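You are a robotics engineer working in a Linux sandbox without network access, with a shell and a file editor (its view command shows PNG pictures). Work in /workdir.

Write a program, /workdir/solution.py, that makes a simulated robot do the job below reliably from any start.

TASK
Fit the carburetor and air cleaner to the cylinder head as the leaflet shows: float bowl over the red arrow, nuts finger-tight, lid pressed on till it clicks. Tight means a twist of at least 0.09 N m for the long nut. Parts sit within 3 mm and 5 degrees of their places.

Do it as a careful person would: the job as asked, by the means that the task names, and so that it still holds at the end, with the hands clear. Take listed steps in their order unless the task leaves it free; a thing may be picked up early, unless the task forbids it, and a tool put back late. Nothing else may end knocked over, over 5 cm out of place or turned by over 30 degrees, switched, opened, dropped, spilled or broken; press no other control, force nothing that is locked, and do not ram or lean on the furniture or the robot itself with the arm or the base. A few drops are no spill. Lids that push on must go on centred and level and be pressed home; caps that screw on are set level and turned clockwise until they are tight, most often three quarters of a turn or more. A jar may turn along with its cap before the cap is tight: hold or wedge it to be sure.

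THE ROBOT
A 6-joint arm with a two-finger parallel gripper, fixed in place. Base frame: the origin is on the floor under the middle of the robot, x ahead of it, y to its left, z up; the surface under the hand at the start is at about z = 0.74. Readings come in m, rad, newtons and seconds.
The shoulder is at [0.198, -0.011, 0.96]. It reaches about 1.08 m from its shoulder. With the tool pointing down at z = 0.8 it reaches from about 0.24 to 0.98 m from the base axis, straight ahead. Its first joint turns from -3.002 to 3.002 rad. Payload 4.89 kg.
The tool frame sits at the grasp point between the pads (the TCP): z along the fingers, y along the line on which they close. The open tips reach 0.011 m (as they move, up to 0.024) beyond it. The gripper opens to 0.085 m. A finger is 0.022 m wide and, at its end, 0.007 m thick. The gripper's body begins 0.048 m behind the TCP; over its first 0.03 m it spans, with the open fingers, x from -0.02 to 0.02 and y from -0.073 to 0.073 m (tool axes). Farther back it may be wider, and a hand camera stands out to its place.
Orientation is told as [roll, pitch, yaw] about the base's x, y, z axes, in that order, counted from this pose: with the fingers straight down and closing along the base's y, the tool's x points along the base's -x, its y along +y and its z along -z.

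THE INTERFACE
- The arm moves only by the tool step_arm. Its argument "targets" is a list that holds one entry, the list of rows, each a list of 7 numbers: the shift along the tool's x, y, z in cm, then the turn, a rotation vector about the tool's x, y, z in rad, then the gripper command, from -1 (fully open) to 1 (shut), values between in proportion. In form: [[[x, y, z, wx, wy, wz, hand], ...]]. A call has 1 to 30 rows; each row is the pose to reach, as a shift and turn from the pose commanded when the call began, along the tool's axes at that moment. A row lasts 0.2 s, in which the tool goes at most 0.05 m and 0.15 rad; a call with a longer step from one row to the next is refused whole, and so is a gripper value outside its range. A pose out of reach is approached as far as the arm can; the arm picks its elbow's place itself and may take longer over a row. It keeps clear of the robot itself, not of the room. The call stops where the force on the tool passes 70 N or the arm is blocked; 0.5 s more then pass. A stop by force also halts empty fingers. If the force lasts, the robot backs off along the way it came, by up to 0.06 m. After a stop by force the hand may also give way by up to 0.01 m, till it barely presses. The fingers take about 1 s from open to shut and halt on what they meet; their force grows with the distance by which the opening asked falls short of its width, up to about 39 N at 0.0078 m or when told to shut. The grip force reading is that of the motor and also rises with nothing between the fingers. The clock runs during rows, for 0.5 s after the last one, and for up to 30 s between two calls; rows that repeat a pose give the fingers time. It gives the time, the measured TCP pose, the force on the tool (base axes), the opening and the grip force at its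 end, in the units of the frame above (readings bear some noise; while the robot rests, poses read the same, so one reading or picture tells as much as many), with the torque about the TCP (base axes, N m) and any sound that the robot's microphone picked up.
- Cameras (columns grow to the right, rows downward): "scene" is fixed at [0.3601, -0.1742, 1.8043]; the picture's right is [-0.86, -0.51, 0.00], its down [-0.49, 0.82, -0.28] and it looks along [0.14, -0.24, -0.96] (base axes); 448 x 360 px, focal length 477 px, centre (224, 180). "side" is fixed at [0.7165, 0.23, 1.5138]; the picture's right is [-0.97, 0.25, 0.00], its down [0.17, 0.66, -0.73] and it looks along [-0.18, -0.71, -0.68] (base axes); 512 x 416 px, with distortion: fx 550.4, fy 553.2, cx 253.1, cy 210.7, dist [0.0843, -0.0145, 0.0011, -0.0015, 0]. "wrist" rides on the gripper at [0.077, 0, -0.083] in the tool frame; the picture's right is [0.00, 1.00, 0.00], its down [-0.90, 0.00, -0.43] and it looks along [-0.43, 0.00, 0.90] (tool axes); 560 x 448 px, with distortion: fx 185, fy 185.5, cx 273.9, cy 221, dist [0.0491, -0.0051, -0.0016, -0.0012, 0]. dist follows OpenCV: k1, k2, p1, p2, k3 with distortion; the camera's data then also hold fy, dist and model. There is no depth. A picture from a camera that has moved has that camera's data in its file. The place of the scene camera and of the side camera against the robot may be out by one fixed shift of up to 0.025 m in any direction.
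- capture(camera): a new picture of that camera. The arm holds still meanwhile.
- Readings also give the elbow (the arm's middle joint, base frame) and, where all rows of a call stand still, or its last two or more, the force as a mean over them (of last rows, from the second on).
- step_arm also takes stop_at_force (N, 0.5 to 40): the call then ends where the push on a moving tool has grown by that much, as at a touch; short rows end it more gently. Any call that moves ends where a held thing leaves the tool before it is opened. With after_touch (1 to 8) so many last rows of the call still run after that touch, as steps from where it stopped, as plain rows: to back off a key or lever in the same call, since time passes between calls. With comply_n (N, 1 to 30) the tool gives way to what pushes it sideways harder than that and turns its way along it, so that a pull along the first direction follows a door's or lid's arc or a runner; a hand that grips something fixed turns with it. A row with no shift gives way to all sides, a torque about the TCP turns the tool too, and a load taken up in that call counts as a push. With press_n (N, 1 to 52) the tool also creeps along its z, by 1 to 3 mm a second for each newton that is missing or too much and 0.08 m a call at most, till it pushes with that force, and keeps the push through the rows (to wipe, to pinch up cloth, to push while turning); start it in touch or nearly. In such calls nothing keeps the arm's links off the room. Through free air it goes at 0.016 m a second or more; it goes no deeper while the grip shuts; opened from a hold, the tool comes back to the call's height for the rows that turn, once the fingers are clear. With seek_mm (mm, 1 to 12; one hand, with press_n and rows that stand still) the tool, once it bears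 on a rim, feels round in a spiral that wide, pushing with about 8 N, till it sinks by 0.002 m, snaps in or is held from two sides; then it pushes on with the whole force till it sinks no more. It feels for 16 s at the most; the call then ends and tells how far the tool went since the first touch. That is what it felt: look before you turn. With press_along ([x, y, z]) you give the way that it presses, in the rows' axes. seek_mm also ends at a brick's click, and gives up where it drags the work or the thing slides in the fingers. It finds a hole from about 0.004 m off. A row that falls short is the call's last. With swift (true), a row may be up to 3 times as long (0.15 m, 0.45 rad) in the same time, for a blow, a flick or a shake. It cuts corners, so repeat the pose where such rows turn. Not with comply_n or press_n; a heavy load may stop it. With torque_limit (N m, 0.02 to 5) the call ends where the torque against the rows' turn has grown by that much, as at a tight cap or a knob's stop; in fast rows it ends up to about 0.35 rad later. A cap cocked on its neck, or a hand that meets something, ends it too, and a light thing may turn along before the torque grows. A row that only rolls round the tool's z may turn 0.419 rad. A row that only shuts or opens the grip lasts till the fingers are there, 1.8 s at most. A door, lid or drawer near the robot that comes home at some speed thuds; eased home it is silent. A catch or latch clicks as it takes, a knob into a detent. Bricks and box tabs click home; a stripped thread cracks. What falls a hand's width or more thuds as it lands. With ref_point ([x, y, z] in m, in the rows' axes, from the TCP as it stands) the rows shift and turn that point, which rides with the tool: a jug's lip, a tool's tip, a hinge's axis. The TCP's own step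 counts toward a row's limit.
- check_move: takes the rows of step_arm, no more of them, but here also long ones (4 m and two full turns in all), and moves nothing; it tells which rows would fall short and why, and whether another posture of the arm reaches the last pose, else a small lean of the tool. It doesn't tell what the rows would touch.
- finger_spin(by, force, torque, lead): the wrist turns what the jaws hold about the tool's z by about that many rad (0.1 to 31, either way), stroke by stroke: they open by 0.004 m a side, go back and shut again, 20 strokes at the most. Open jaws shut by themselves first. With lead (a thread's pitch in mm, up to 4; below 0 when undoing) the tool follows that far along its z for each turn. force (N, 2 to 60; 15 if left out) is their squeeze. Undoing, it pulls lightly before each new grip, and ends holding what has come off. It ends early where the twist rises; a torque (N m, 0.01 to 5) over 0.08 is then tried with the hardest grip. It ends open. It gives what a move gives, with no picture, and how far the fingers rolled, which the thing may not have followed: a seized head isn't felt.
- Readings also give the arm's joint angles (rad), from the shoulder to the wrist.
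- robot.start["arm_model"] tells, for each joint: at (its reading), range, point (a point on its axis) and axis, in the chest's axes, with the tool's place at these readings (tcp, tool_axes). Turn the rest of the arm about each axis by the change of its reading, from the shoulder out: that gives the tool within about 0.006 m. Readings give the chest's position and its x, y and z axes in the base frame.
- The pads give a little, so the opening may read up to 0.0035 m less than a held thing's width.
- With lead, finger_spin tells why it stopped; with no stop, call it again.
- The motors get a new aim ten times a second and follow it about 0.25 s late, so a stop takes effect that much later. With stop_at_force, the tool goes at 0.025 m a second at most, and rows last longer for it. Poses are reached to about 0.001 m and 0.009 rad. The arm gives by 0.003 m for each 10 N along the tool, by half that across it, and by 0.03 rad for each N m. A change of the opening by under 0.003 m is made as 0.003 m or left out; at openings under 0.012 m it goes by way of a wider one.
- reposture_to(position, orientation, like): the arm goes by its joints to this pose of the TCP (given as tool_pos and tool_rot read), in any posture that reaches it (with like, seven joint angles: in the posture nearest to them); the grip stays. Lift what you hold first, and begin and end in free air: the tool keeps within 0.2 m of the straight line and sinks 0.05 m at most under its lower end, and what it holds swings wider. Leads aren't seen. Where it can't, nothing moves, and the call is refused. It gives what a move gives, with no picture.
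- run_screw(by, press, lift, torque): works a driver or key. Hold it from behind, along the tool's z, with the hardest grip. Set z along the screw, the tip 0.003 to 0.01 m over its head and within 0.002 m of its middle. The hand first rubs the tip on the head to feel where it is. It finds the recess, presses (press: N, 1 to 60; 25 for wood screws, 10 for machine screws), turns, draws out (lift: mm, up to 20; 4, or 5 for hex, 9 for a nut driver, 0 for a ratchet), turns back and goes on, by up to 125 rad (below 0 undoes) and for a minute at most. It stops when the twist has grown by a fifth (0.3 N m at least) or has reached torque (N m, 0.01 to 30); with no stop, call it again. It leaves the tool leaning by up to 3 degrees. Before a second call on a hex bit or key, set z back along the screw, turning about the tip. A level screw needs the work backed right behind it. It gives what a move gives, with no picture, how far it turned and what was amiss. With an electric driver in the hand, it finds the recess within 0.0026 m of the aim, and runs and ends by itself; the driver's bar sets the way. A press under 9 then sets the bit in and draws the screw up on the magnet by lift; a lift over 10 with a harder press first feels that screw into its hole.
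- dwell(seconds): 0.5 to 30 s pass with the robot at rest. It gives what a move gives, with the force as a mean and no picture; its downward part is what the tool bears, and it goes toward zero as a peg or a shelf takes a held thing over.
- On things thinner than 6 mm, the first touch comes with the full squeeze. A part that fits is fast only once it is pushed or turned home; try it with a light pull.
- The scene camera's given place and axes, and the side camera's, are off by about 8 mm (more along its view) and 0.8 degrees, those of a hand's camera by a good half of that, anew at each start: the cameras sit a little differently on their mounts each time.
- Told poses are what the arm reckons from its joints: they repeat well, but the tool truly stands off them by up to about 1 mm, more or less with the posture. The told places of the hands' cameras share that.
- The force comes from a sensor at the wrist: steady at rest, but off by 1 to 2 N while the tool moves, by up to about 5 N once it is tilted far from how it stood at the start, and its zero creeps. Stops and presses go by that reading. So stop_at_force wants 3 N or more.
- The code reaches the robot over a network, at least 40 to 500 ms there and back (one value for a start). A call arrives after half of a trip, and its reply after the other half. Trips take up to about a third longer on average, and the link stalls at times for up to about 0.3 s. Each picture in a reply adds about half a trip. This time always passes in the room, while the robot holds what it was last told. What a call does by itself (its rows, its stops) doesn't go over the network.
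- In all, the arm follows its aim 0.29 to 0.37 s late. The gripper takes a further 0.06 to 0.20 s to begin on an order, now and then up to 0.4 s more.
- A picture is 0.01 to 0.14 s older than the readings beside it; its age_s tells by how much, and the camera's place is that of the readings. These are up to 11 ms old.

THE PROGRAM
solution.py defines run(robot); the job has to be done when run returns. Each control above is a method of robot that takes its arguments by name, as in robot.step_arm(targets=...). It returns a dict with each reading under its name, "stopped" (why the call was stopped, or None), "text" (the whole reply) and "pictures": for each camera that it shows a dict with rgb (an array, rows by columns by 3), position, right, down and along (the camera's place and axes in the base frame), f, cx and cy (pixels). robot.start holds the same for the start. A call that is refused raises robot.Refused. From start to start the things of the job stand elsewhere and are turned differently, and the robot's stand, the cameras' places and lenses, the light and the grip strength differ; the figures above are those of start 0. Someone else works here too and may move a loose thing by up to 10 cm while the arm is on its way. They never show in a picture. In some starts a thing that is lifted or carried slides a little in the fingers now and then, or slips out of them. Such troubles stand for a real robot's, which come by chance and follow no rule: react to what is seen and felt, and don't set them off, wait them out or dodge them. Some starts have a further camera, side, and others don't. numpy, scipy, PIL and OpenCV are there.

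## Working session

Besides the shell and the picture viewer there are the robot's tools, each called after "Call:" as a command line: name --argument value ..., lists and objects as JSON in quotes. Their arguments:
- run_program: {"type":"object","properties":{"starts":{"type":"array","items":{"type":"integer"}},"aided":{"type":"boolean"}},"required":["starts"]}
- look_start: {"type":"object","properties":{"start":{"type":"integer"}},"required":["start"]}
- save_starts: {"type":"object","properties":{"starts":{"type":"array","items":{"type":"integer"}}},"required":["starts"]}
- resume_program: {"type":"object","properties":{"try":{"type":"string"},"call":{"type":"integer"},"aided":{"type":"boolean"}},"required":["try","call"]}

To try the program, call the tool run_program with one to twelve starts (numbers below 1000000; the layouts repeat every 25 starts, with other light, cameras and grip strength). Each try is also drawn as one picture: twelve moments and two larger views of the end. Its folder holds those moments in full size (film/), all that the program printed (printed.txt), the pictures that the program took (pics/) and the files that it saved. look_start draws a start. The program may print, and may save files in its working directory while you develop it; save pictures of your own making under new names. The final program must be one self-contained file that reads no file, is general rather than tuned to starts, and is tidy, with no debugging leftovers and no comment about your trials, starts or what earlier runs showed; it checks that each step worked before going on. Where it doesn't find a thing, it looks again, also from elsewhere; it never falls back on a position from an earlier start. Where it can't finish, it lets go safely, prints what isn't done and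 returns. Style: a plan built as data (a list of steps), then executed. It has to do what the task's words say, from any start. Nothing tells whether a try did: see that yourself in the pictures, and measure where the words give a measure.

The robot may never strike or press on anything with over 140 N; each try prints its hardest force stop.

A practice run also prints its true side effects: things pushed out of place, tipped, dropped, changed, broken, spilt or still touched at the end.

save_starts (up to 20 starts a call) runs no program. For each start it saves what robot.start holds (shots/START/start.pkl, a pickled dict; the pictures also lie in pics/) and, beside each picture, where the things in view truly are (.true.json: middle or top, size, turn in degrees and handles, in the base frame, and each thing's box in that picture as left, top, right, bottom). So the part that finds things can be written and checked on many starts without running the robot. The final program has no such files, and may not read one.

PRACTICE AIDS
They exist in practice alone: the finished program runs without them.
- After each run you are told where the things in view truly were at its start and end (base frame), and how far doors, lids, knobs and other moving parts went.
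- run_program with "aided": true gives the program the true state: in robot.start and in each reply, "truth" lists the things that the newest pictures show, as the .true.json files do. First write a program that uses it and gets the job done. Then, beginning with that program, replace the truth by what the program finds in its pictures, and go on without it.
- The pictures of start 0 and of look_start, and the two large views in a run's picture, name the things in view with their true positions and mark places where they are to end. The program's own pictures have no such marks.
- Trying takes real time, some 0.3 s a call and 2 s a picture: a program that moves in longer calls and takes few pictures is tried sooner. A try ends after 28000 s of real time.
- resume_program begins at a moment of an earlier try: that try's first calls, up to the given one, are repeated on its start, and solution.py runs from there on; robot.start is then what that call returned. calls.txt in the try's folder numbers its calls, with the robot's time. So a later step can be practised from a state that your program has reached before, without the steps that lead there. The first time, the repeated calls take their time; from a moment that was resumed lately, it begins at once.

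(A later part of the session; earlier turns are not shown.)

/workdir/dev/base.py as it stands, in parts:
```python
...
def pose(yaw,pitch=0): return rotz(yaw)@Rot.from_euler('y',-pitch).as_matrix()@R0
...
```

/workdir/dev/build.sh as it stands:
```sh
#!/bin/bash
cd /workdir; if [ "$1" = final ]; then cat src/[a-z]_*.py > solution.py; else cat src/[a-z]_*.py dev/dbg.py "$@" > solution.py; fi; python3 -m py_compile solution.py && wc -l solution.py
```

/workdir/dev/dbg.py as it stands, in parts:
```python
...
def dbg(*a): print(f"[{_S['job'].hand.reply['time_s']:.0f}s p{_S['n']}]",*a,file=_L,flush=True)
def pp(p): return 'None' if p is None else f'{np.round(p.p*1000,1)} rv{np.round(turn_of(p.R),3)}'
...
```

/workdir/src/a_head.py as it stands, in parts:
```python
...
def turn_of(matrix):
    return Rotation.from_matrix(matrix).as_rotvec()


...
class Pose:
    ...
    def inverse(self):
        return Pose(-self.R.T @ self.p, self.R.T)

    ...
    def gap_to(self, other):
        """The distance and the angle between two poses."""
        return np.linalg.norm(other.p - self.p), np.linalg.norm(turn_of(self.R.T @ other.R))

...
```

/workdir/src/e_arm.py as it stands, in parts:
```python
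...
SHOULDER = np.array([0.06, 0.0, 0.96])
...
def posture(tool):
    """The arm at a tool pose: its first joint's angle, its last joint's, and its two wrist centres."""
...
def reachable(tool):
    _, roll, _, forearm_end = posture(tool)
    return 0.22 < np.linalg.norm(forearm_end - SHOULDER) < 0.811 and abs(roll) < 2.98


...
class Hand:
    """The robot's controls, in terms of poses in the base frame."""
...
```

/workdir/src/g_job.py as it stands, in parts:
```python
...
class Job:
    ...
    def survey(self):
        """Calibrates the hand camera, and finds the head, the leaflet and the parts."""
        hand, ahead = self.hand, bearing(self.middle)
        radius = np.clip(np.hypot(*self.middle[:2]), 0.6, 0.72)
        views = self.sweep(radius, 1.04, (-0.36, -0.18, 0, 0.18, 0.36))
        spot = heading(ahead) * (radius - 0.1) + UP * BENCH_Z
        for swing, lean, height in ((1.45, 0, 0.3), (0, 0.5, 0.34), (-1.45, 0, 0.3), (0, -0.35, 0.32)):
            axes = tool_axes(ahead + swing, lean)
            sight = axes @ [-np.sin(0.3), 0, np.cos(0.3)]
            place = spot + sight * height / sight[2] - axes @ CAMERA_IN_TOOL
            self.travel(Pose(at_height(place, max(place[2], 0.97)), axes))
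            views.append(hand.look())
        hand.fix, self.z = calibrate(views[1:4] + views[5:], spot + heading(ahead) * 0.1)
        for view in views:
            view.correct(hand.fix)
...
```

```bash
cd /workdir && cat src/b_view.py src/d_find.py
```

```text
# ---------------------------------------------------------------- pictures

def hand_blocks(opening):
    """Corners of convex blocks that cover what the hand camera sees of the hand (tool frame)."""
    tip, gap = tip_reach(opening) / MM, opening / 2 / MM
    sections = [[(11, gap, gap + 7.5, tip), (11, gap, gap + 14, tip - 38)],
                [(18, gap + 1, gap + 12, tip - 42), (19.5, 6, 22, -62)],
                [(14, gap + 6, gap + 24, tip - 44), (12, 45, 72, -75)],
                [(18, 0, 30, -50), (38, 0, 42, -85)]]
    for side in (-1, 1):
        for block in sections:
            yield MM * np.array([(x, side * y, z) for half, inner, outer, z in block
                                 for x in (-half, half) for y in (inner, outer)])


class View:
    """A picture with its camera.  `fix` is the camera's true offset from its told place."""

    def __init__(self, picture, fix=np.zeros(6), tool=None, opening=0.085):
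        self.rgb = np.asarray(picture["rgb"])
        self.log = np.log(self.rgb.astype(np.float32) + 12)
        self.soft = cv2.GaussianBlur(np.sqrt(self.rgb.astype(np.float32) + 12) / 8, (0, 0), 0.6)
        left, _, right = np.linalg.svd(np.column_stack([picture[k] for k in ("right", "down", "along")]))
        self.told = Pose(np.array(picture["position"], float), left @ right)
        self.focal = np.array([picture["f"], picture.get("fy", picture["f"])])
        self.centre = np.array([picture["cx"], picture["cy"]]) - 0.5
        self.lens = np.array(picture.get("dist", np.zeros(5)), float)
        self.tool, self.opening = tool, opening
        self.correct(fix)

    def correct(self, fix):
        self.camera = self.told @ Pose(fix[:3], turn(fix[3:6]))
        self.free = np.zeros(self.rgb.shape[:2], np.uint8)
        self.free[3:-3, 3:-3] = 1
        if self.tool is not None:
            for block in hand_blocks(self.opening):
                share = np.linspace(0, 1, 8)[:, None, None, None]
                edges = (block[:, None] * share + block[None] * (1 - share)).reshape(-1, 3)
                hull = cv2.convexHull(np.round(self.project(self.tool(edges))).astype(np.int32))
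                cv2.fillConvexPoly(self.free, hull, 0)
            self.free = cv2.erode(self.free, np.ones((5, 5)))

    def bend(self, x, y):
        k1, k2, p1, p2, k3 = self.lens
        r2 = np.minimum(x * x + y * y, 5)
        gain = 1 + r2 * (k1 + r2 * (k2 + r2 * k3))
        return np.stack([x * gain + 2 * p1 * x * y + p2 * (r2 + 2 * x * x),
                         y * gain + p1 * (r2 + 2 * y * y) + 2 * p2 * x * y], -1)

    def project(self, points):
        local = (np.asarray(points) - self.camera.p) @ self.camera.R
        depth = np.maximum(local[..., 2], 1e-3)
        x, y = np.clip(local[..., 0] / depth, -9, 9), np.clip(local[..., 1] / depth, -9, 9)
        return self.bend(x, y) * self.focal + self.centre

    def on_plane(self, pixels, z):
        target = (np.asarray(pixels, float) - self.centre) / self.focal
        guess = target.copy()
        for _ in range(12):
            guess += target - self.bend(guess[..., 0], guess[..., 1])
        rays = np.concatenate([guess, np.ones_like(guess[..., :1])], -1) @ self.camera.R.T
        return self.camera.p + rays * (z - self.camera.p[2]) / rays[..., 2:]

    @staticmethod
    def sample(image, pixels):
        grid = pixels.astype(np.float32).reshape(len(pixels), -1, 2)
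        values = cv2.remap(image, grid[..., 0], grid[..., 1], cv2.INTER_LINEAR)
        return values.reshape(pixels.shape[:-1] + image.shape[2:])

    def sees(self, pixels):
        return self.sample(self.free, pixels) > 0


class Sheet:
    """A level grid of points, on which pictures are laid out as if seen from straight above."""

    def __init__(self, middle, half_x, half_y, step, yaw=0.0):
        self.frame, self.step = Pose.flat(at_height(middle, 0), yaw), step
        self.half = np.array([round(half_x / step), round(half_y / step)])
        self.cells = np.stack(np.meshgrid(*[np.arange(2 * n + 1) for n in self.half]), -1)

    def point(self, cells, z):
        flat = (np.asarray(cells) - self.half) * self.step
        return self.frame(np.concatenate([flat, np.full_like(flat[..., :1], z)], -1))

    def lay(self, view, z):
        """The picture's log colours on the plane at height z, and how sharply each cell is seen."""
        points = self.point(self.cells, z)
        pixels = view.project(points)
        seen = cv2.erode(view.sees(pixels).astype(np.uint8), np.ones((5, 5)))
        drop = max(view.camera.p[2] - z, 0.0)
        sharpness = view.focal[0] * MM * drop / np.sum((points - view.camera.p) ** 2, -1)
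        return view.sample(view.log, pixels), (seen * sharpness).astype(np.float32)


def grain_matches(views, sheet, z, levels):
    """Points of the bench's grain followed from each picture into each other one."""
    laid = []
    for view in views:
        colours, sharpness = sheet.lay(view, z)
        grey = colours.mean(-1)
        grain = cv2.GaussianBlur(grey, (0, 0), 1.0) - cv2.GaussianBlur(grey, (0, 0), 6.0)
        usable = cv2.erode((sharpness > 0.25).astype(np.uint8), np.ones((25, 25)))
        laid.append((np.clip(128 + 600 * grain, 0, 255).astype(np.uint8), usable))
    for i, (first, mask_i) in enumerate(laid):
        for j, (second, mask_j) in enumerate(laid[:i]):
            start = cv2.goodFeaturesToTrack(first, 120, 0.002, 20, mask=mask_i & mask_j, blockSize=9)
            if start is None:
                continue
            track = dict(winSize=(25, 25), maxLevel=levels)
            end, there, misfit = cv2.calcOpticalFlowPyrLK(first, second, start, None, **track)
            back, home, _ = cv2.calcOpticalFlowPyrLK(second, first, end, None, **track)
            good = ((there & home > 0) & (misfit < 14) & (np.linalg.norm(back - start, axis=2) < 0.5)).ravel()
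            if good.sum() > 3:
                rays = [views[k].camera.inverse()(sheet.point(cells[good, 0], z))
                        for k, cells in ((i, start), (j, end))]
                yield views[i], rays[0], views[j], rays[1]
                yield views[j], rays[1], views[i], rays[0]


def calibrate(views, middle):
    """The hand camera's offset and the bench's height that make all pictures of the bench agree."""
    sheet = Sheet(middle, 0.24, 0.24, 0.001)
    state = np.r_[np.zeros(6), BENCH_Z]
    for levels, scales in ((3, (3.0, 1.0, 0.3)), (0, (0.3,)), (0, (0.2,))):
        matches = list(grain_matches(views, sheet, state[6], levels))
        if sum(len(match[1]) for match in matches) < 200:
            raise Trouble("the hand camera could not be calibrated")

        def misfit(x):
            offset = Pose(x[:3], turn(x[3:6]))
            errors = [x[:3] / 0.02, x[3:6] / 0.05, [(x[6] - BENCH_Z) / 0.01]]
            for one, rays, other, seen in matches:
                camera = one.told @ offset
                rays = rays @ camera.R.T
                local = (other.told @ offset).inverse()(camera.p + rays * (x[6] - camera.p[2]) / rays[:, 2:])
                errors.append(((local / local[:, 2:] - seen / seen[:, 2:])[:, :2] * other.focal).ravel())
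            return np.concatenate(errors)

        for scale in scales:
            state = least_squares(misfit, state, loss="cauchy", f_scale=scale, x_scale=MM).x
        for view in views:
            view.correct(state[:6])
    return state[:6], state[6]


# ---------------------------------------------------------------- finding and fitting

# How far (x, y, z, three turns) a guess may be off.
LYING = np.array([0.01, 0.01, 0.0005, 0.002, 0.002, 0.2])
LOOSE = np.array([0.003, 0.003, 0.003, 0.08, 0.08, 0.08])


def tint(log_colours):
    red, green, blue = np.moveaxis(log_colours, -1, 0)
    return np.stack([(red + green + blue) / 3, red - green, blue - green], -1)


def bench_colour(views, middle, z):
    sheet = Sheet(middle, 0.2, 0.3, 0.004, bearing(middle))
    laid = [sheet.lay(view, z) for view in views]
    return np.median(np.concatenate([tint(colours[sharp > 0]) for colours, sharp in laid]), 0)


def colours_at(points, views, bench):
    """The median tint of each point that is in view."""
    seen = np.full((len(views), len(points), 3), np.nan)
    for row, view in zip(seen, views):
        pixels = view.project(points)
        row[view.sees(pixels)] = (tint(view.sample(view.log, pixels)) - bench)[view.sees(pixels)]
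    return np.nanmedian(seen[:, np.isfinite(seen[..., 0]).any(0)], 0) if np.isfinite(seen).any() else seen[0, :0]


def colour_match(model, pose, views, bench):
    """From 0 to 1: how well the pictures show the model's colours at this pose."""
    marks = []
    for name, points in model.colours:
        seen = colours_at(pose(points), views, bench)
        middle, spread = COLOURS[name]
        if len(seen):
            marks.append(np.mean(1 / (1 + np.sum(((seen - middle) / spread) ** 4, 1))))
    return float(np.prod(marks) ** (1 / len(marks))) if marks else 0.0


def edge_field(views, sheet, z):
    """Edge directions (as doubled angles) on the plane at height z, averaged over the pictures."""
    total, weight = 0.0, 0.0
    for view in views:
        colours, sharpness = sheet.lay(view, z)
        colours = cv2.GaussianBlur(tint(colours) * np.float32([1, 1.5, 1.5]), (0, 0), 0.7)
        slope = cv2.Sobel(colours, -1, 1, 0, scale=1 / 8) + 1j * cv2.Sobel(colours, -1, 0, 1, scale=1 / 8)
        total = total + sharpness ** 2 * np.sum(slope ** 2, -1) / (np.sum(np.abs(slope) ** 2, -1) + 0.04 ** 2)
        weight = weight + sharpness ** 2
    return total / (weight + 0.02)


def peaks(score, count, apart):
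    """The cells (column, row) of the highest local maxima."""
    rows, columns = np.nonzero((score >= cv2.dilate(score, np.ones((apart, apart)))) & (score > 0))
    order = np.argsort(-score[rows, columns])[:count]
    return np.column_stack([columns[order], rows[order]])


def search(model, views, sheet, z, bench, count=25):
    """Poses on the sheet, with the underside at height z, that look like the model: (score, pose)."""
    edges = edge_field(views, sheet, z + np.median(model.top.point[:, 2]))
    planes = [cv2.GaussianBlur(part.astype(np.float32), (0, 0), 0.7) for part in (edges.real, edges.imag)]
    span = np.linalg.norm(model.top.point[:, :2], axis=1).max() / sheet.step
    half = int(span) + 2
    mirrored = np.allclose(model.top.point[:, :2].mean(0), 0, atol=MM)
    sweep = np.pi if mirrored else 2 * np.pi
    angles = np.linspace(0, sweep, int(sweep * span / 1.8) + 1, endpoint=False)
    best, best_angle = np.zeros((2,) + edges.shape, np.float32)
    for angle in angles:
        cells = np.round(model.top.point @ turn_z(angle).T / sheet.step).astype(int) + half
        doubled = 2 * (np.arctan2(model.top.along[:, 1], model.top.along[:, 0]) + angle) + np.pi
        score = 0
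        for plane, weights in zip(planes, (np.cos(doubled), np.sin(doubled))):
            kernel = np.zeros((2 * half + 1, 2 * half + 1), np.float32)
            np.add.at(kernel, (cells[:, 1], cells[:, 0]), weights / len(weights))
            score = score + cv2.filter2D(plane, -1, kernel, borderType=cv2.BORDER_CONSTANT)
        best_angle[score > best] = angle
        best = np.maximum(best, score)
    found = []
    for column, row in peaks(best, count, 9):
        for flip in (0.0, np.pi) if mirrored and not model.symmetric else (0.0,):
            pose = Pose.flat(sheet.point([column, row], z), sheet.frame.yaw + best_angle[row, column] + flip)
            found.append((float(best[row, column]) * (0.1 + 0.9 * colour_match(model, pose, views, bench)), pose))
    return sorted(found, key=lambda entry: -entry[0])


def nearest_edges(edges, pose, view, reach):
    """For each edge point in view: where the picture shows an edge within `reach` pixels, and how clearly."""
    points, along, outward = edges.seen_from(pose.inverse()(view.camera.p))
    pixels = view.project(pose(points))
    across = unit(view.project(pose(points + along * 1e-4)) - pixels)[:, ::-1] * [1, -1]
    across *= np.where(np.sum(across * (view.project(pose(points + outward * 1e-4)) - pixels), 1) < 0, -1, 1)[:, None]
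    offsets = np.arange(-reach - 1, reach + 1.01, 0.5)
    path = pixels[:, None] + across[:, None] * offsets[:, None]
    sideways = across[:, None, ::-1] * [0.7, -0.7]
    profile = sum(view.sample(view.soft, path + k * sideways) for k in (-1, 0, 1)) / 3
    slope = np.linalg.norm(profile[:, 2:] - profile[:, :-2], axis=2)
    before, here, after = slope[:, :-2], slope[:, 1:-1], slope[:, 2:]
    merit = here / (here + 0.1) * ((here >= before) & (here > after)) / (1 + (offsets[2:-2] / reach) ** 2)
    pick = np.arange(len(points)), merit.argmax(1)
    bow = np.minimum(before[pick] - 2 * here[pick] + after[pick], -1e-6)
    shift = offsets[2:-2][pick[1]] + np.clip(0.25 * (before[pick] - after[pick]) / bow, -0.25, 0.25)
    clarity = (merit[pick] > 0) * here[pick] ** 2 / (here[pick] ** 2 + 0.04 ** 2)
    shown = view.sees(pixels)
    return points[shown], (pixels + across * shift[:, None])[shown], across[shown], clarity[shown]


def fit(edges, guess, views, slack, reaches=(4, 3, 2, 1.5, 1.5)):
    """Lays the edges on the pictures.  slack: how far (x, y, z, three turns) the guess may be off.

    Gives the pose and the share of the edge points that lie on an edge of the pictures.
    """
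    def posed(x):
        return Pose(guess.p + x[:3], turn(x[3:6]) @ guess.R)

    slack = np.r_[slack, 0.3]           # the last unknown is how much blur widens the thing, in pixels
    state, share = np.zeros(7), 0.0
    for reach in reaches:
        found = [(view, *nearest_edges(edges, posed(state), view, reach)) for view in views]
        clarity = np.concatenate([entry[4] for entry in found])
        if len(clarity) < 20:
            return guess, 0.0

        def gaps(x):
            pose = posed(x)
            return np.concatenate([np.sum((view.project(pose(points)) - pixels) * across, 1) + x[6]
                                   for view, points, pixels, across, _ in found])

        for _ in range(3):
            gap = gaps(state)
            nudges = np.diag([1e-5] * 7)
            slopes = np.column_stack([gaps(state + nudge) - gap for nudge in nudges]) / 1e-5 * slack
            weight = clarity / (1 + (gap / (0.3 * reach)) ** 2) ** 2
            state += slack * np.linalg.solve(slopes.T @ (slopes * weight[:, None]) + np.eye(7),
                                             -slopes.T @ (gap * weight) - state / slack)
        share = float(np.mean(clarity * (np.abs(gaps(state)) < 0.8)))
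    return posed(state), share


def likeness(model, guess, views, bench, slack):
    """The fitted pose, and from 0 to 1 how much the pictures look like the model there."""
    pose, share = fit(model.edges, guess, views, slack)
    return pose, share * np.sqrt(colour_match(model, pose, views, bench))


def bright_specks(views, sheet, z):
    """Small bright grey spots, such as a nut makes from afar, the clearest first."""
    laid = [sheet.lay(view, z) for view in views]
    weight = sum(sharpness ** 2 for _, sharpness in laid)
    shine = sum(tint(colours) @ np.float32([0.5, -1.2, 1.0]) * sharpness ** 2 for colours, sharpness in laid)
    shine = cv2.GaussianBlur(shine / (weight + 1e-6), (0, 0), 1.6)
    ring = cv2.circle(np.zeros((25, 25), np.uint8), (12, 12), 9, 1, 2)
    return sheet.point(peaks((shine - cv2.dilate(shine, ring)) * (weight > 0.01), 12, 9), z)
```

```bash
cd /workdir && cat src/c_model.py; cat dev/lib.py; cat dev/e5.py
```

```text
# ---------------------------------------------------------------- edge models

class Edges:
    """Points on the edges of a thing, each with its direction and the normal of its wall.

    drop: where the wall faces the camera, the outline lies this much lower.
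    face: the edge shows only while this direction faces the camera.
    girth: the point lies on the axis of a rod, whose outline is this far to the side.
    """

    def __init__(self, rows):
        self.rows = rows
        self.point, self.along, self.normal, self.face = (rows[:, i:i + 3] for i in (0, 3, 6, 9))
        self.drop, self.girth = rows[:, 12], rows[:, 13]

    @staticmethod
    def of(point, along, normal=0.0, face=0.0, drop=0.0, girth=0.0):
        rows = np.zeros((len(point), 14))
        rows[:, :3], rows[:, 3:6], rows[:, 6:9], rows[:, 9:12] = point * MM, along, normal, face
        rows[:, 12], rows[:, 13] = drop * MM, girth * MM
        return Edges(rows)

    def __add__(self, other):
        return Edges(np.vstack([self.rows, other.rows]))

    def where(self, keep):
        return Edges(self.rows[keep(*(self.point / MM).T)])

    def seen_from(self, eye):
        """Points, directions and outward normals of the edges that show from `eye`."""
        toward = unit(eye - self.point)
        beside = unit(np.cross(self.along, toward)) * np.sign(self.girth)[:, None]
        facing = np.sum(self.normal * toward, 1) > 0
        points = self.point + beside * np.abs(self.girth)[:, None] - UP * (facing * self.drop)[:, None]
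        shows = (np.sum(self.face * toward, 1) > 0.12) | ~self.face.any(1)
        return points[shows], self.along[shows], (self.normal + beside)[shows]


def outline(discs, z, drop=0.0, hole=False, foot=False, spacing=1.5):
    """The level outline round some discs (x, y, radius), of a hole, or of the foot of a wall."""
    angles = np.linspace(0, 2 * np.pi, 361)
    rays = np.column_stack([np.cos(angles), np.sin(angles)])
    discs = np.array(discs, float)
    outermost = discs[np.argmax(rays @ discs[:, :2].T + discs[:, 2], 1)]
    ring = outermost[:, :2] + rays * outermost[:, 2:]
    ring[-1] = ring[0]
    run = np.r_[0, np.cumsum(np.linalg.norm(np.diff(ring, axis=0), axis=1))]
    marks = np.linspace(0, run[-1], 4 * max(3, round(run[-1] / spacing / 4)), endpoint=False)
    x, y, angle = (np.interp(marks, run, values) for values in (*ring.T, angles))
    normal = np.column_stack([np.cos(angle), np.sin(angle), 0 * x]) * (-1 if hole else 1)
    return Edges.of(np.column_stack([x, y, 0 * x + z]), np.cross(UP, normal), normal, normal * foot, drop)


def line(start, end, normal=0.0, face=0.0, girth=0.0, spacing=1.5):
    start, end = np.array(start, float), np.array(end, float)
    count = max(2, round(np.linalg.norm(end - start) / spacing))
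    return Edges.of(np.linspace(start, end, count), unit(end - start), normal, face, girth=girth)


def rod(start, end, radius, spacing=1.5):
    return line(start, end, girth=radius, spacing=spacing) + line(start, end, girth=-radius, spacing=spacing)


def corners(length, width, radius, y=0.0):
    return [(i * (length / 2 - radius), y + j * (width / 2 - radius), radius) for i in (-1, 1) for j in (-1, 1)]


@dataclass
class Block:
    """A box that the hand must keep out of."""
    pose: Pose
    half: np.ndarray

    def at(self, pose):
        return Block(pose @ self.pose, self.half)

    def distance(self, points):
        beyond = np.abs((points - self.pose.p) @ self.pose.R) - self.half
        return np.linalg.norm(np.maximum(beyond, 0), axis=-1) + np.minimum(beyond.max(-1), 0)

    def points(self):
        return self.pose(self.half * np.array(list(product((-1, 0, 1), repeat=3))))


def block(length, width, height, x=0.0, y=0.0, z=0.0, lean=0.0):
    foot = Pose(MM * np.array([x, y, z]), turn([-lean, 0, 0]))
    return Block(foot @ Pose.flat(UP * height * MM / 2, 0), MM * np.array([length, width, height]) / 2)


@dataclass
class Pinch:
    """A way to hold a part: the line on which the fingers close, and where the pads touch it."""
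    across: float               # degrees from the part's x
    width: float
    touch: tuple
    floor: float                # the fingers reach down to this height
    fits: bool = True           # else it only serves to bring the part to a better place


@dataclass(eq=False)
class Model:
    name: str
    top: Edges                  # edges at about one height, for finding the thing
    more: list                  # further edges, for fitting it
    colours: list               # (colour, points that show it)
    bulk: list                  # blocks that hold it
    pinches: list = ()
    symmetric: bool = True      # the same after half a turn
    rest: float = 0.0           # height of its underside over the bench at the start
    squeeze: float = 0.004      # how far under its width the fingers are told to go

    def __post_init__(self):
        self.edges = sum(self.more, self.top)
        self.points = np.vstack([piece.points() for piece in self.bulk])


# Colours as (brightness, red over green, blue over green), in logs against the bench's own colour:
# the middle of the range and its half width.
COLOURS = {
    "blue": ((0.2, -0.56, 0.5), (0.9, 0.3, 0.3)),
    "red": ((0.05, 0.58, -0.02), (0.8, 0.3, 0.2)),
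    "brass": ((0.3, -0.04, -0.38), (1.0, 0.15, 0.22)),
    "brown": ((-0.1, 0.2, -0.06), (0.8, 0.22, 0.2)),
    "metal": ((0.4, -0.17, 0.12), (0.9, 0.11, 0.14)),
    "grey": ((0.05, -0.18, 0.17), (0.65, 0.1, 0.1)),
    "black": ((-0.55, -0.15, 0.15), (0.65, 0.1, 0.11)),
    "orange": ((0.1, 0.47, -0.54), (0.7, 0.25, 0.3)),
    "yellow": ((0.3, -0.05, -0.65), (0.7, 0.14, 0.3)),
    "beige": ((0.4, -0.08, -0.08), (0.6, 0.1, 0.13)),
    "paper": ((0.8, -0.13, 0.05), (0.5, 0.1, 0.15)),
}

STUD_X = 21.5
STUD_TIP_Z = 152.0
PORT_Z = 64.0
ON_DIAMOND = [(x * i, y * j) for x, y in ((14, 3), (10, 9), (0, 13.5)) for i in (-1, 1) for j in (-1, 1)]
ON_OBLONG = [(x, y) for x in (-45, -33, 33, 45) for y in (-14, 0, 14)] + [(0, 16), (0, -16)]
NUT_LYING = Pose(MM * np.array([9, 0, 7.2]), turn([0, -np.radians(93), 0]) @ turn_z(np.pi / 2))


def spots(colour, z, *places):
    return colour, MM * np.array([(x, y, z) for x, y in places])


def diamond(margin=0.0):
    return [(0, 0, 16.9 + margin), (STUD_X, 0, 7.9 + margin), (-STUD_X, 0, 7.9 + margin)]


def holes(z):
    return (outline([(0, 0, 10)], z, hole=True) + outline([(STUD_X, 0, 3.6)], z, hole=True, spacing=1.0)
            + outline([(-STUD_X, 0, 3.6)], z, hole=True, spacing=1.0))


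def side_pinches(width, z, floor):
    return [Pinch(90, width, (x, 0, z), floor, fits=x == 0) for x in (0, -20, 20, -38, 38)]


def flat_part(name, colour, thickness, margin):
    length = 58.8 + 2 * margin
    return Model(name, outline(diamond(margin), thickness, thickness) + holes(thickness), [],
                 [spots(colour, thickness, *ON_DIAMOND)], [block(length, 33.8 + 2 * margin, thickness)],
                 [Pinch(0, length, (0, 0, thickness / 2), thickness - 7)], rest=0.014)


def oblong_part(name, colour, length, width, radius, height, floor, **rest):
    shape = corners(length, width, radius)
    return Model(name, outline(shape, height, spacing=2.5), [outline(shape, 0, foot=True, spacing=2.5)],
                 [spots(colour, height, *ON_OBLONG)], [block(length, width, height)],
                 side_pinches(width, (floor + height) / 2 + 2, floor), **rest)


def nut_edges():
    """Drawn standing on its flange, then laid on its side with the flange toward +x."""
    edges = outline([(0, 0, 7.2)], 0, foot=True, spacing=1.0) + outline([(0, 0, 7.2)], 1.4, foot=True, spacing=1.0)
    for radius, z, side in ((7.2, 0, -UP), (2.9, 0, -UP), (2.9, 18, UP)):
        ring = outline([(0, 0, radius)], z, spacing=1.2)
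        ring.face[:] = side
        edges += ring
    for angle in np.arange(6) * np.pi / 3:
        one, other, flat = 6.8 * heading(angle), 6.8 * heading(angle + np.pi / 3), heading(angle + np.pi / 6)
        edges += line(one + 3 * UP, one + 17 * UP, face=flat) + line(other + 3 * UP, other + 17 * UP, face=flat)
        edges += line(one + 17.8 * UP, other + 17.8 * UP, face=flat) + line(one + 17.8 * UP, other + 17.8 * UP, face=UP)
    edges.rows[:, :12] = (edges.rows[:, :12].reshape(-1, 4, 3) @ NUT_LYING.R.T).reshape(-1, 12)
    edges.point += NUT_LYING.p
    return edges


PORT_GASKET = flat_part("port gasket", "blue", 1.5, 1.3)
CARB_GASKET = flat_part("carburetor gasket", "red", 1.5, 1.3)
SPACER = flat_part("spacer plate", "brass", 4.0, 0.0)
INSULATOR = Model(
    "insulator block", outline(diamond(), 14) + holes(14),
    [outline(diamond(), 0, foot=True).where(lambda x, y, z: y < 5),
     outline(corners(60, 28, 5.5, y=27), 3, 3).where(lambda x, y, z: y > 22)],
    [spots("brown", 14, *ON_DIAMOND), spots("brown", 3, (-20, 32), (0, 33), (20, 32))],
    [block(58.8, 33.8, 14), block(60, 28, 3, y=27)],
    [Pinch(0, 58.8, (0, 0, 11), 3.5)] + [Pinch(across, 33.8, (0, 0, 11), 4.5, False) for across in (66, 90, 114)],
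    symmetric=False)
CARBURETOR = Model(
    "carburetor", outline(diamond(), 52) + holes(52), [rod((0, -25, 26), (0, -39, 26), 21.2)],
    [spots("metal", 52, *ON_DIAMOND), spots("brass", 44, (-6, -34), (0, -31), (6, -34), (0, -37))],
    [block(58.8, 44, 52, y=5), block(46, 32, 48, y=-33)],
    [Pinch(0, 58.8, (0, 0, 48), 36), Pinch(0, 42.4, (0, -35, 26), 17, False)], symmetric=False)
BASE = Model(
    "air cleaner base", outline(corners(124, 60, 14), 4, 4, spacing=2.5) + holes(4),
    [outline(corners(116.5, 52.3, 11.2), 12, spacing=2.5), outline(corners(111.5, 47.3, 8.8), 12, hole=True, spacing=2.5)],
    [spots("grey", 4, *ON_OBLONG)],
    [block(124, 60, 4)] + [piece for i in (-1, 1) for piece in (block(116, 3, 12, y=25 * i), block(3, 52, 12, x=57 * i))],
    side_pinches(60, 3.5, 0.8))
FILTER = oblong_part("pleated filter", "orange", 109.5, 45.4, 9.5, 28, 12)
FOAM = oblong_part("foam pad", "yellow", 108, 44, 9.5, 9, 1.2, squeeze=0.008)
LID = oblong_part("air cleaner lid", "black", 124.3, 60, 14.5, 43, 20)
NUT = Model(
    "long nut", nut_edges().where(lambda x, y, z: z > 10), [nut_edges().where(lambda x, y, z: z <= 10)],
    [spots("metal", 12.7, *product((-6, -2, 2, 5), (-1.5, 1.5)))], [block(18, 14, 14)],
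    [Pinch(90, 13.8, (-4, 0, 6.5), 1.3)], symmetric=False, squeeze=0.008)
HEAD = Model(
    "cylinder head",
    outline(corners(155.5, 143.4, 0.5, y=-4.4), 18, spacing=4)
    + outline([(0, -73.3, 0.1), (-18.7, -46.3, 0.1), (18.7, -46.3, 0.1)], 18),
    [outline([(x, y, 4)], 18.5) for x in (-67.2, 67.2) for y in (-64.8, 57)]
    + [outline([(0, 0, 9.8)], PORT_Z, hole=True)]
    + [rod((x, 0, PORT_Z + 6), (x, 0, STUD_TIP_Z - 3), 2.8) + outline([(x, 0, 2.6)], STUD_TIP_Z, spacing=0.7)
       for x in (-STUD_X, STUD_X)],
    [spots("red", 18, (0, -60), (-6, -53), (6, -53)),
     spots("beige", 18, (-40, -62), (40, -62), (-55, -45), (55, -45), (-55, 60), (55, 60))],
    [block(156, 144, 18, y=-4), block(132, 82, PORT_Z, y=6)]
    + [block(6, 6, STUD_TIP_Z, x=x) for x in (-STUD_X, STUD_X)], symmetric=False)
LEAFLET = Model(
    "leaflet", line((-210, 0, 0), (210, 0, 0), normal=(0, -1, 0), spacing=4), [],
    [("paper", MM * np.array([(x, y, 2 * y) for x in (-195, -120, 0, 30, 195) for y in (5, 20)]))],
    [block(424, 20, 300, y=8, lean=0.47), block(424, 70, 265, y=160)], symmetric=False)
STAND = block(38, 66, 14, z=-14)


import glob,json,pickle,sys,time,os
src=''.join(open(f).read() for f in sorted(glob.glob('/workdir/src/*.py')))
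exec(compile(src,'all','exec'))
np.set_printoptions(precision=4,suppress=True,linewidth=200)
def truth(s):
    T={}
    for c in ['scene','wrist','side']:
        for t in json.load(open(f'/workdir/shots/{s%25}/pics/000_{c}.true.json'))['things']:
            T[(t['name'],tuple(t['centre']))]=t
    return list(T.values())
def loadpic(fn):
    p=json.load(open(fn[:-4]+'.json')); p['rgb']=cv2.imread(fn)[...,::-1].copy(); return p
_d=pickle.load(open('/workdir/shots/0/start.pkl','rb'))
_M=View(_d['pictures']['wrist']).told
_m=_d['arm_model']
MOUNT=Pose(np.array(_d['tool_pos']),DOWN_AXES).inverse()@_M
def mkview(p,fix=np.zeros(6),opening=0.085):
    t=View(p).told@MOUNT.inverse()
    return View(p,fix,t,opening)
def loadrun(d,cam='wrist'): return [loadpic(f) for f in sorted(glob.glob(d+f'/pics/*_{cam}.png'))]
def grid(ims,cols,fn='/workdir/v/a.png',gamma=0.75):
    ims=list(ims); H=max(i.shape[0] for i in ims); W=max(i.shape[1] for i in ims)
    ims=[np.pad(i,((0,H-i.shape[0]),(0,W-i.shape[1]),(0,0))) for i in ims]
    while len(ims)%cols: ims.append(ims[0]*0)
    M=np.vstack([np.hstack(ims[i:i+cols]) for i in range(0,len(ims),cols)])
    cv2.imwrite(fn,(255*(M/255.)**gamma).astype(np.uint8)[...,::-1])
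def run(robot):
    a=Arm(robot)
    pic=robot.start['pictures']['scene']
    c0=pic['position']+pic['along']*(0.74-pic['position'][2])/pic['along'][2]
    r0=np.hypot(*c0[:2]); az=np.arctan2(c0[1],c0[0])
    u=np.array([np.cos(az),np.sin(az),0]); n=np.array([-u[1],u[0],0]); Z=np.array([0,0,1.])
    cap=lambda c='wrist':robot.capture(camera=c)
    r=np.clip(r0,0.6,0.72)
    for t in (-0.36,-0.18,0,0.18,0.36):
        a.go(u*r+n*t+Z*1.04,pose(az),hold=1); cap()
    c=u*(r-0.1)+Z*0.74
    for dy,pitch,dist,side in ((1.45,0,0.32,0),(0,0.5,0.36,0),(-1.45,0,0.32,0),(0,-0.35,0.34,0)):
        R=pose(az+dy,pitch); ang=-np.radians(25.5)+0.15
        d=R@np.array([np.sin(ang),0,np.cos(ang)])
        p=c-d*dist/abs(d[2])*0.95-R@CAM; p[2]=max(p[2],0.96)
        a.go(p,R,hold=1); cap()
    for rr,ts in ((min(r0+0.08,0.78),(-0.36,-0.12,0.12,0.36)),(min(r0+0.08,0.78)-0.2,(0.36,0.12,-0.12,-0.36))):
        for t in ts:
            a.go(u*rr+n*t+Z*0.95,pose(az),hold=1); cap()
    a.go(u*0.3-n*0.45+Z*1.1,pose(az-0.8)); cap('scene')
```

```bash
cd /workdir && cat >> dev/dbg.py <<'EOF'
_mv=Hand.move
def _move(h,goal,*a,**k):
    try: return _mv(h,goal,*a,**k)
    except Trouble as e:
        if 'short' in str(e):
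            dbg('   short: at',pp(h.pose),'goal',pp(goal),'gap',h.pose.gap_to(goal),'q',h.reply['joint angles'],'post',posture(goal)[:2],np.linalg.norm(posture(goal)[3]-SHOULDER))
            st=h.pose.inverse()@goal
            dbg('   ',h.robot.check_move(targets=[[[*map(float,100*st.p),*map(float,turn_of(st.R)),-1.0]]])['text'][:400])
        raise
Hand.move=_move
EOF
dev/build.sh; python3 - <<'EOF'
import pickle
d=pickle.load(open('/workdir/shots/16/start.pkl','rb')); print(d.keys())
EOF
```

```text
1320 solution.py
dict_keys(['stopped', 'text', 'time_s', 'tool_pos', 'tool_rot', 'contact_force', 'ft_torque', 'grip_width', 'finger_force', 'joint angles', 'elbow', 'chest position', 'chest axes', 'pictures', 'arm_model'])
```

Call:
run_program --starts '[16]'

```text
start 16: the program ran to its end; ended at 28 s after 18 calls; force stops 0; side effects: none; picture: runs/016_start16/film.png
truly, at the start (base frame, m): port gasket middle [0.604, 0.558, 0.755], turned -82.0 degrees; insulator block middle [0.468, 0.536, 0.747], turned -24.0 degrees; carburetor gasket middle [0.669, 0.567, 0.755], turned -82.0 degrees; carburetor middle [0.499, 0.695, 0.766], turned 37.0 degrees; spacer plate middle [0.733, 0.576, 0.756], turned -82.0 degrees; air cleaner base middle [0.52, 0.25, 0.746], turned 131.0 degrees; pleated filter middle [0.746, 0.324, 0.754], turned -60.0 degrees; foam pad middle [0.579, -0.081, 0.744], turned 47.0 degrees; long nut middle [0.549, 0.115, 0.747], turned -48.0 degrees; long nut middle [0.669, 0.279, 0.747], turned 44.0 degrees; air cleaner lid middle [0.729, 0.03, 0.761], turned 4.0 degrees; carburetor leaflet middle [0.909, 0.32, 0.873], turned -90.0 degrees; gasket stand middle [0.668, 0.567, 0.747], turned -82.0 degrees
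truly, at the end (base frame, m): port gasket middle [0.604, 0.558, 0.755], turned -82.0 degrees; insulator block middle [0.468, 0.536, 0.747], turned -24.0 degrees; carburetor gasket middle [0.669, 0.567, 0.755], turned -82.0 degrees; carburetor middle [0.499, 0.695, 0.766], turned 37.0 degrees; spacer plate middle [0.733, 0.576, 0.756], turned -82.0 degrees; air cleaner base middle [0.52, 0.25, 0.746], turned 131.0 degrees; pleated filter middle [0.746, 0.324, 0.754], turned -60.0 degrees; foam pad middle [0.579, -0.081, 0.744], turned 47.0 degrees; long nut middle [0.549, 0.115, 0.747], turned -48.0 degrees; long nut middle [0.669, 0.279, 0.747], turned 44.0 degrees; air cleaner lid middle [0.729, 0.03, 0.761], turned 4.0 degrees
Stopped: the arm fell short of a pose.  Not done: port gasket, insulator block, carburetor gasket, carburetor, spacer plate, air cleaner base, long nut, long nut, pleated filter, foam pad, air cleaner lid.
```

```bash
cd /workdir && cat runs/016_start16/dbg.txt | cut -c1-700
```

```text
[28s p6]    short: at [ 244.9  149.3 1038.1] rv[-0.884  2.547  0.119] goal [ 225.2  136.3 1044.1] rv[-0.714  2.556  0.182] gap (np.float64(0.024356063005302693), np.float64(0.13510845730410204)) q [-0.724, -1.415, 0.0, 2.405, 1.14, 1.143, -1.36] post (np.float64(-0.5912056406462822), np.float64(-1.083599684690769)) 0.2889512722284275
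[28s p6]     would fall short: row 1 (row 1: the arm can't take that pose from this posture; short by 0.024 m and 0.14 rad; no clear posture reaches the last pose from here; it does with the tool turned by [-0.192, -0.122, -0.122] rad about the base axes)
[28s p6]   !! travel the arm fell short of a pose
[28s p6]   !! survey the arm fell short of a pose
```

```bash
cd /workdir && python3 - <<'EOF'
import re
p='src/g_job.py'; s=open(p).read()
s=s.replace("((1.45, 0, 0.3), (0, 0.5, 0.34), (-1.45, 0, 0.3), (0, -0.35, 0.32))","((1.45, 0, 0.3), (0, -0.5, 0.34), (-1.45, 0, 0.3), (0, 0.3, 0.3))")
open(p,'w').write(s)
p='src/e_arm.py'; s=open(p).read()
s=s.replace("""    _, roll, _, forearm_end = posture(tool)
    return 0.22 < np.linalg.norm(forearm_end - SHOULDER) < 0.811 and abs(roll) < 2.98""","""    _, roll, wrist, forearm_end = posture(tool)
    return (np.hypot(*(wrist - SHOULDER)[:2]) > 0.21 and 0.24 < np.linalg.norm(forearm_end - SHOULDER) < 0.811
            and abs(roll) < 2.98)""")
open(p,'w').write(s)
EOF
dev/build.sh
```

```text
1321 solution.py
```

Call:
run_program --starts '[16]'

```text
start 16: the program ran to its end; ended at 1007 s after 565 calls; force stops 0; side effects: none; picture: runs/017_start16/film.png
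truly, at the start (base frame, m): port gasket middle [0.604, 0.558, 0.755], turned -82.0 degrees; insulator block middle [0.468, 0.536, 0.747], turned -24.0 degrees; carburetor gasket middle [0.669, 0.567, 0.755], turned -82.0 degrees; carburetor middle [0.499, 0.695, 0.766], turned 37.0 degrees; spacer plate middle [0.733, 0.576, 0.756], turned -82.0 degrees; air cleaner base middle [0.52, 0.25, 0.746], turned 131.0 degrees; pleated filter middle [0.746, 0.324, 0.754], turned -60.0 degrees; foam pad middle [0.579, -0.081, 0.744], turned 47.0 degrees; long nut middle [0.549, 0.115, 0.747], turned -48.0 degrees; long nut middle [0.669, 0.279, 0.747], turned 44.0 degrees; air cleaner lid middle [0.729, 0.03, 0.761], turned 4.0 degrees; carburetor leaflet middle [0.909, 0.32, 0.873], turned -90.0 degrees; gasket stand middle [0.668, 0.567, 0.747], turned -82.0 degrees
truly, at the end (base frame, m): port gasket middle [0.565, 0.4, 0.805], turned -90.0 degrees; insulator block middle [0.577, 0.4, 0.812], turned -90.0 degrees; carburetor gasket middle [0.565, 0.4, 0.82], turned -90.0 degrees; carburetor middle [0.499, 0.695, 0.766], turned 37.0 degrees; spacer plate middle [0.733, 0.576, 0.756], turned -82.0 degrees; air cleaner base middle [0.52, 0.25, 0.746], turned 131.0 degrees; pleated filter middle [0.746, 0.324, 0.754], turned -60.0 degrees; foam pad middle [0.579, -0.081, 0.744], turned 47.0 degrees; long nut middle [0.549, 0.115, 0.747], turned -48.0 degrees; long nut middle [0.669, 0.279, 0.747], turned 44.0 degrees; air cleaner lid middle [0.729, 0.03, 0.761], turned 4.0 degrees
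port gasket: fitted
insulator block: fitted
carburetor gasket: it is not in its place
carburetor gasket: it was not found
carburetor gasket: it was not found
carburetor gasket: it was not found
carburetor gasket: it was not found
carburetor gasket: it was not found
carburetor gasket: it was not found
carburetor gasket: it was not found
Stopped: the carburetor gasket could not be fitted.  Not done: carburetor gasket, carburetor, spacer plate, air cleaner base, long nut, long nut, pleated filter, foam pad, air cleaner lid.
```

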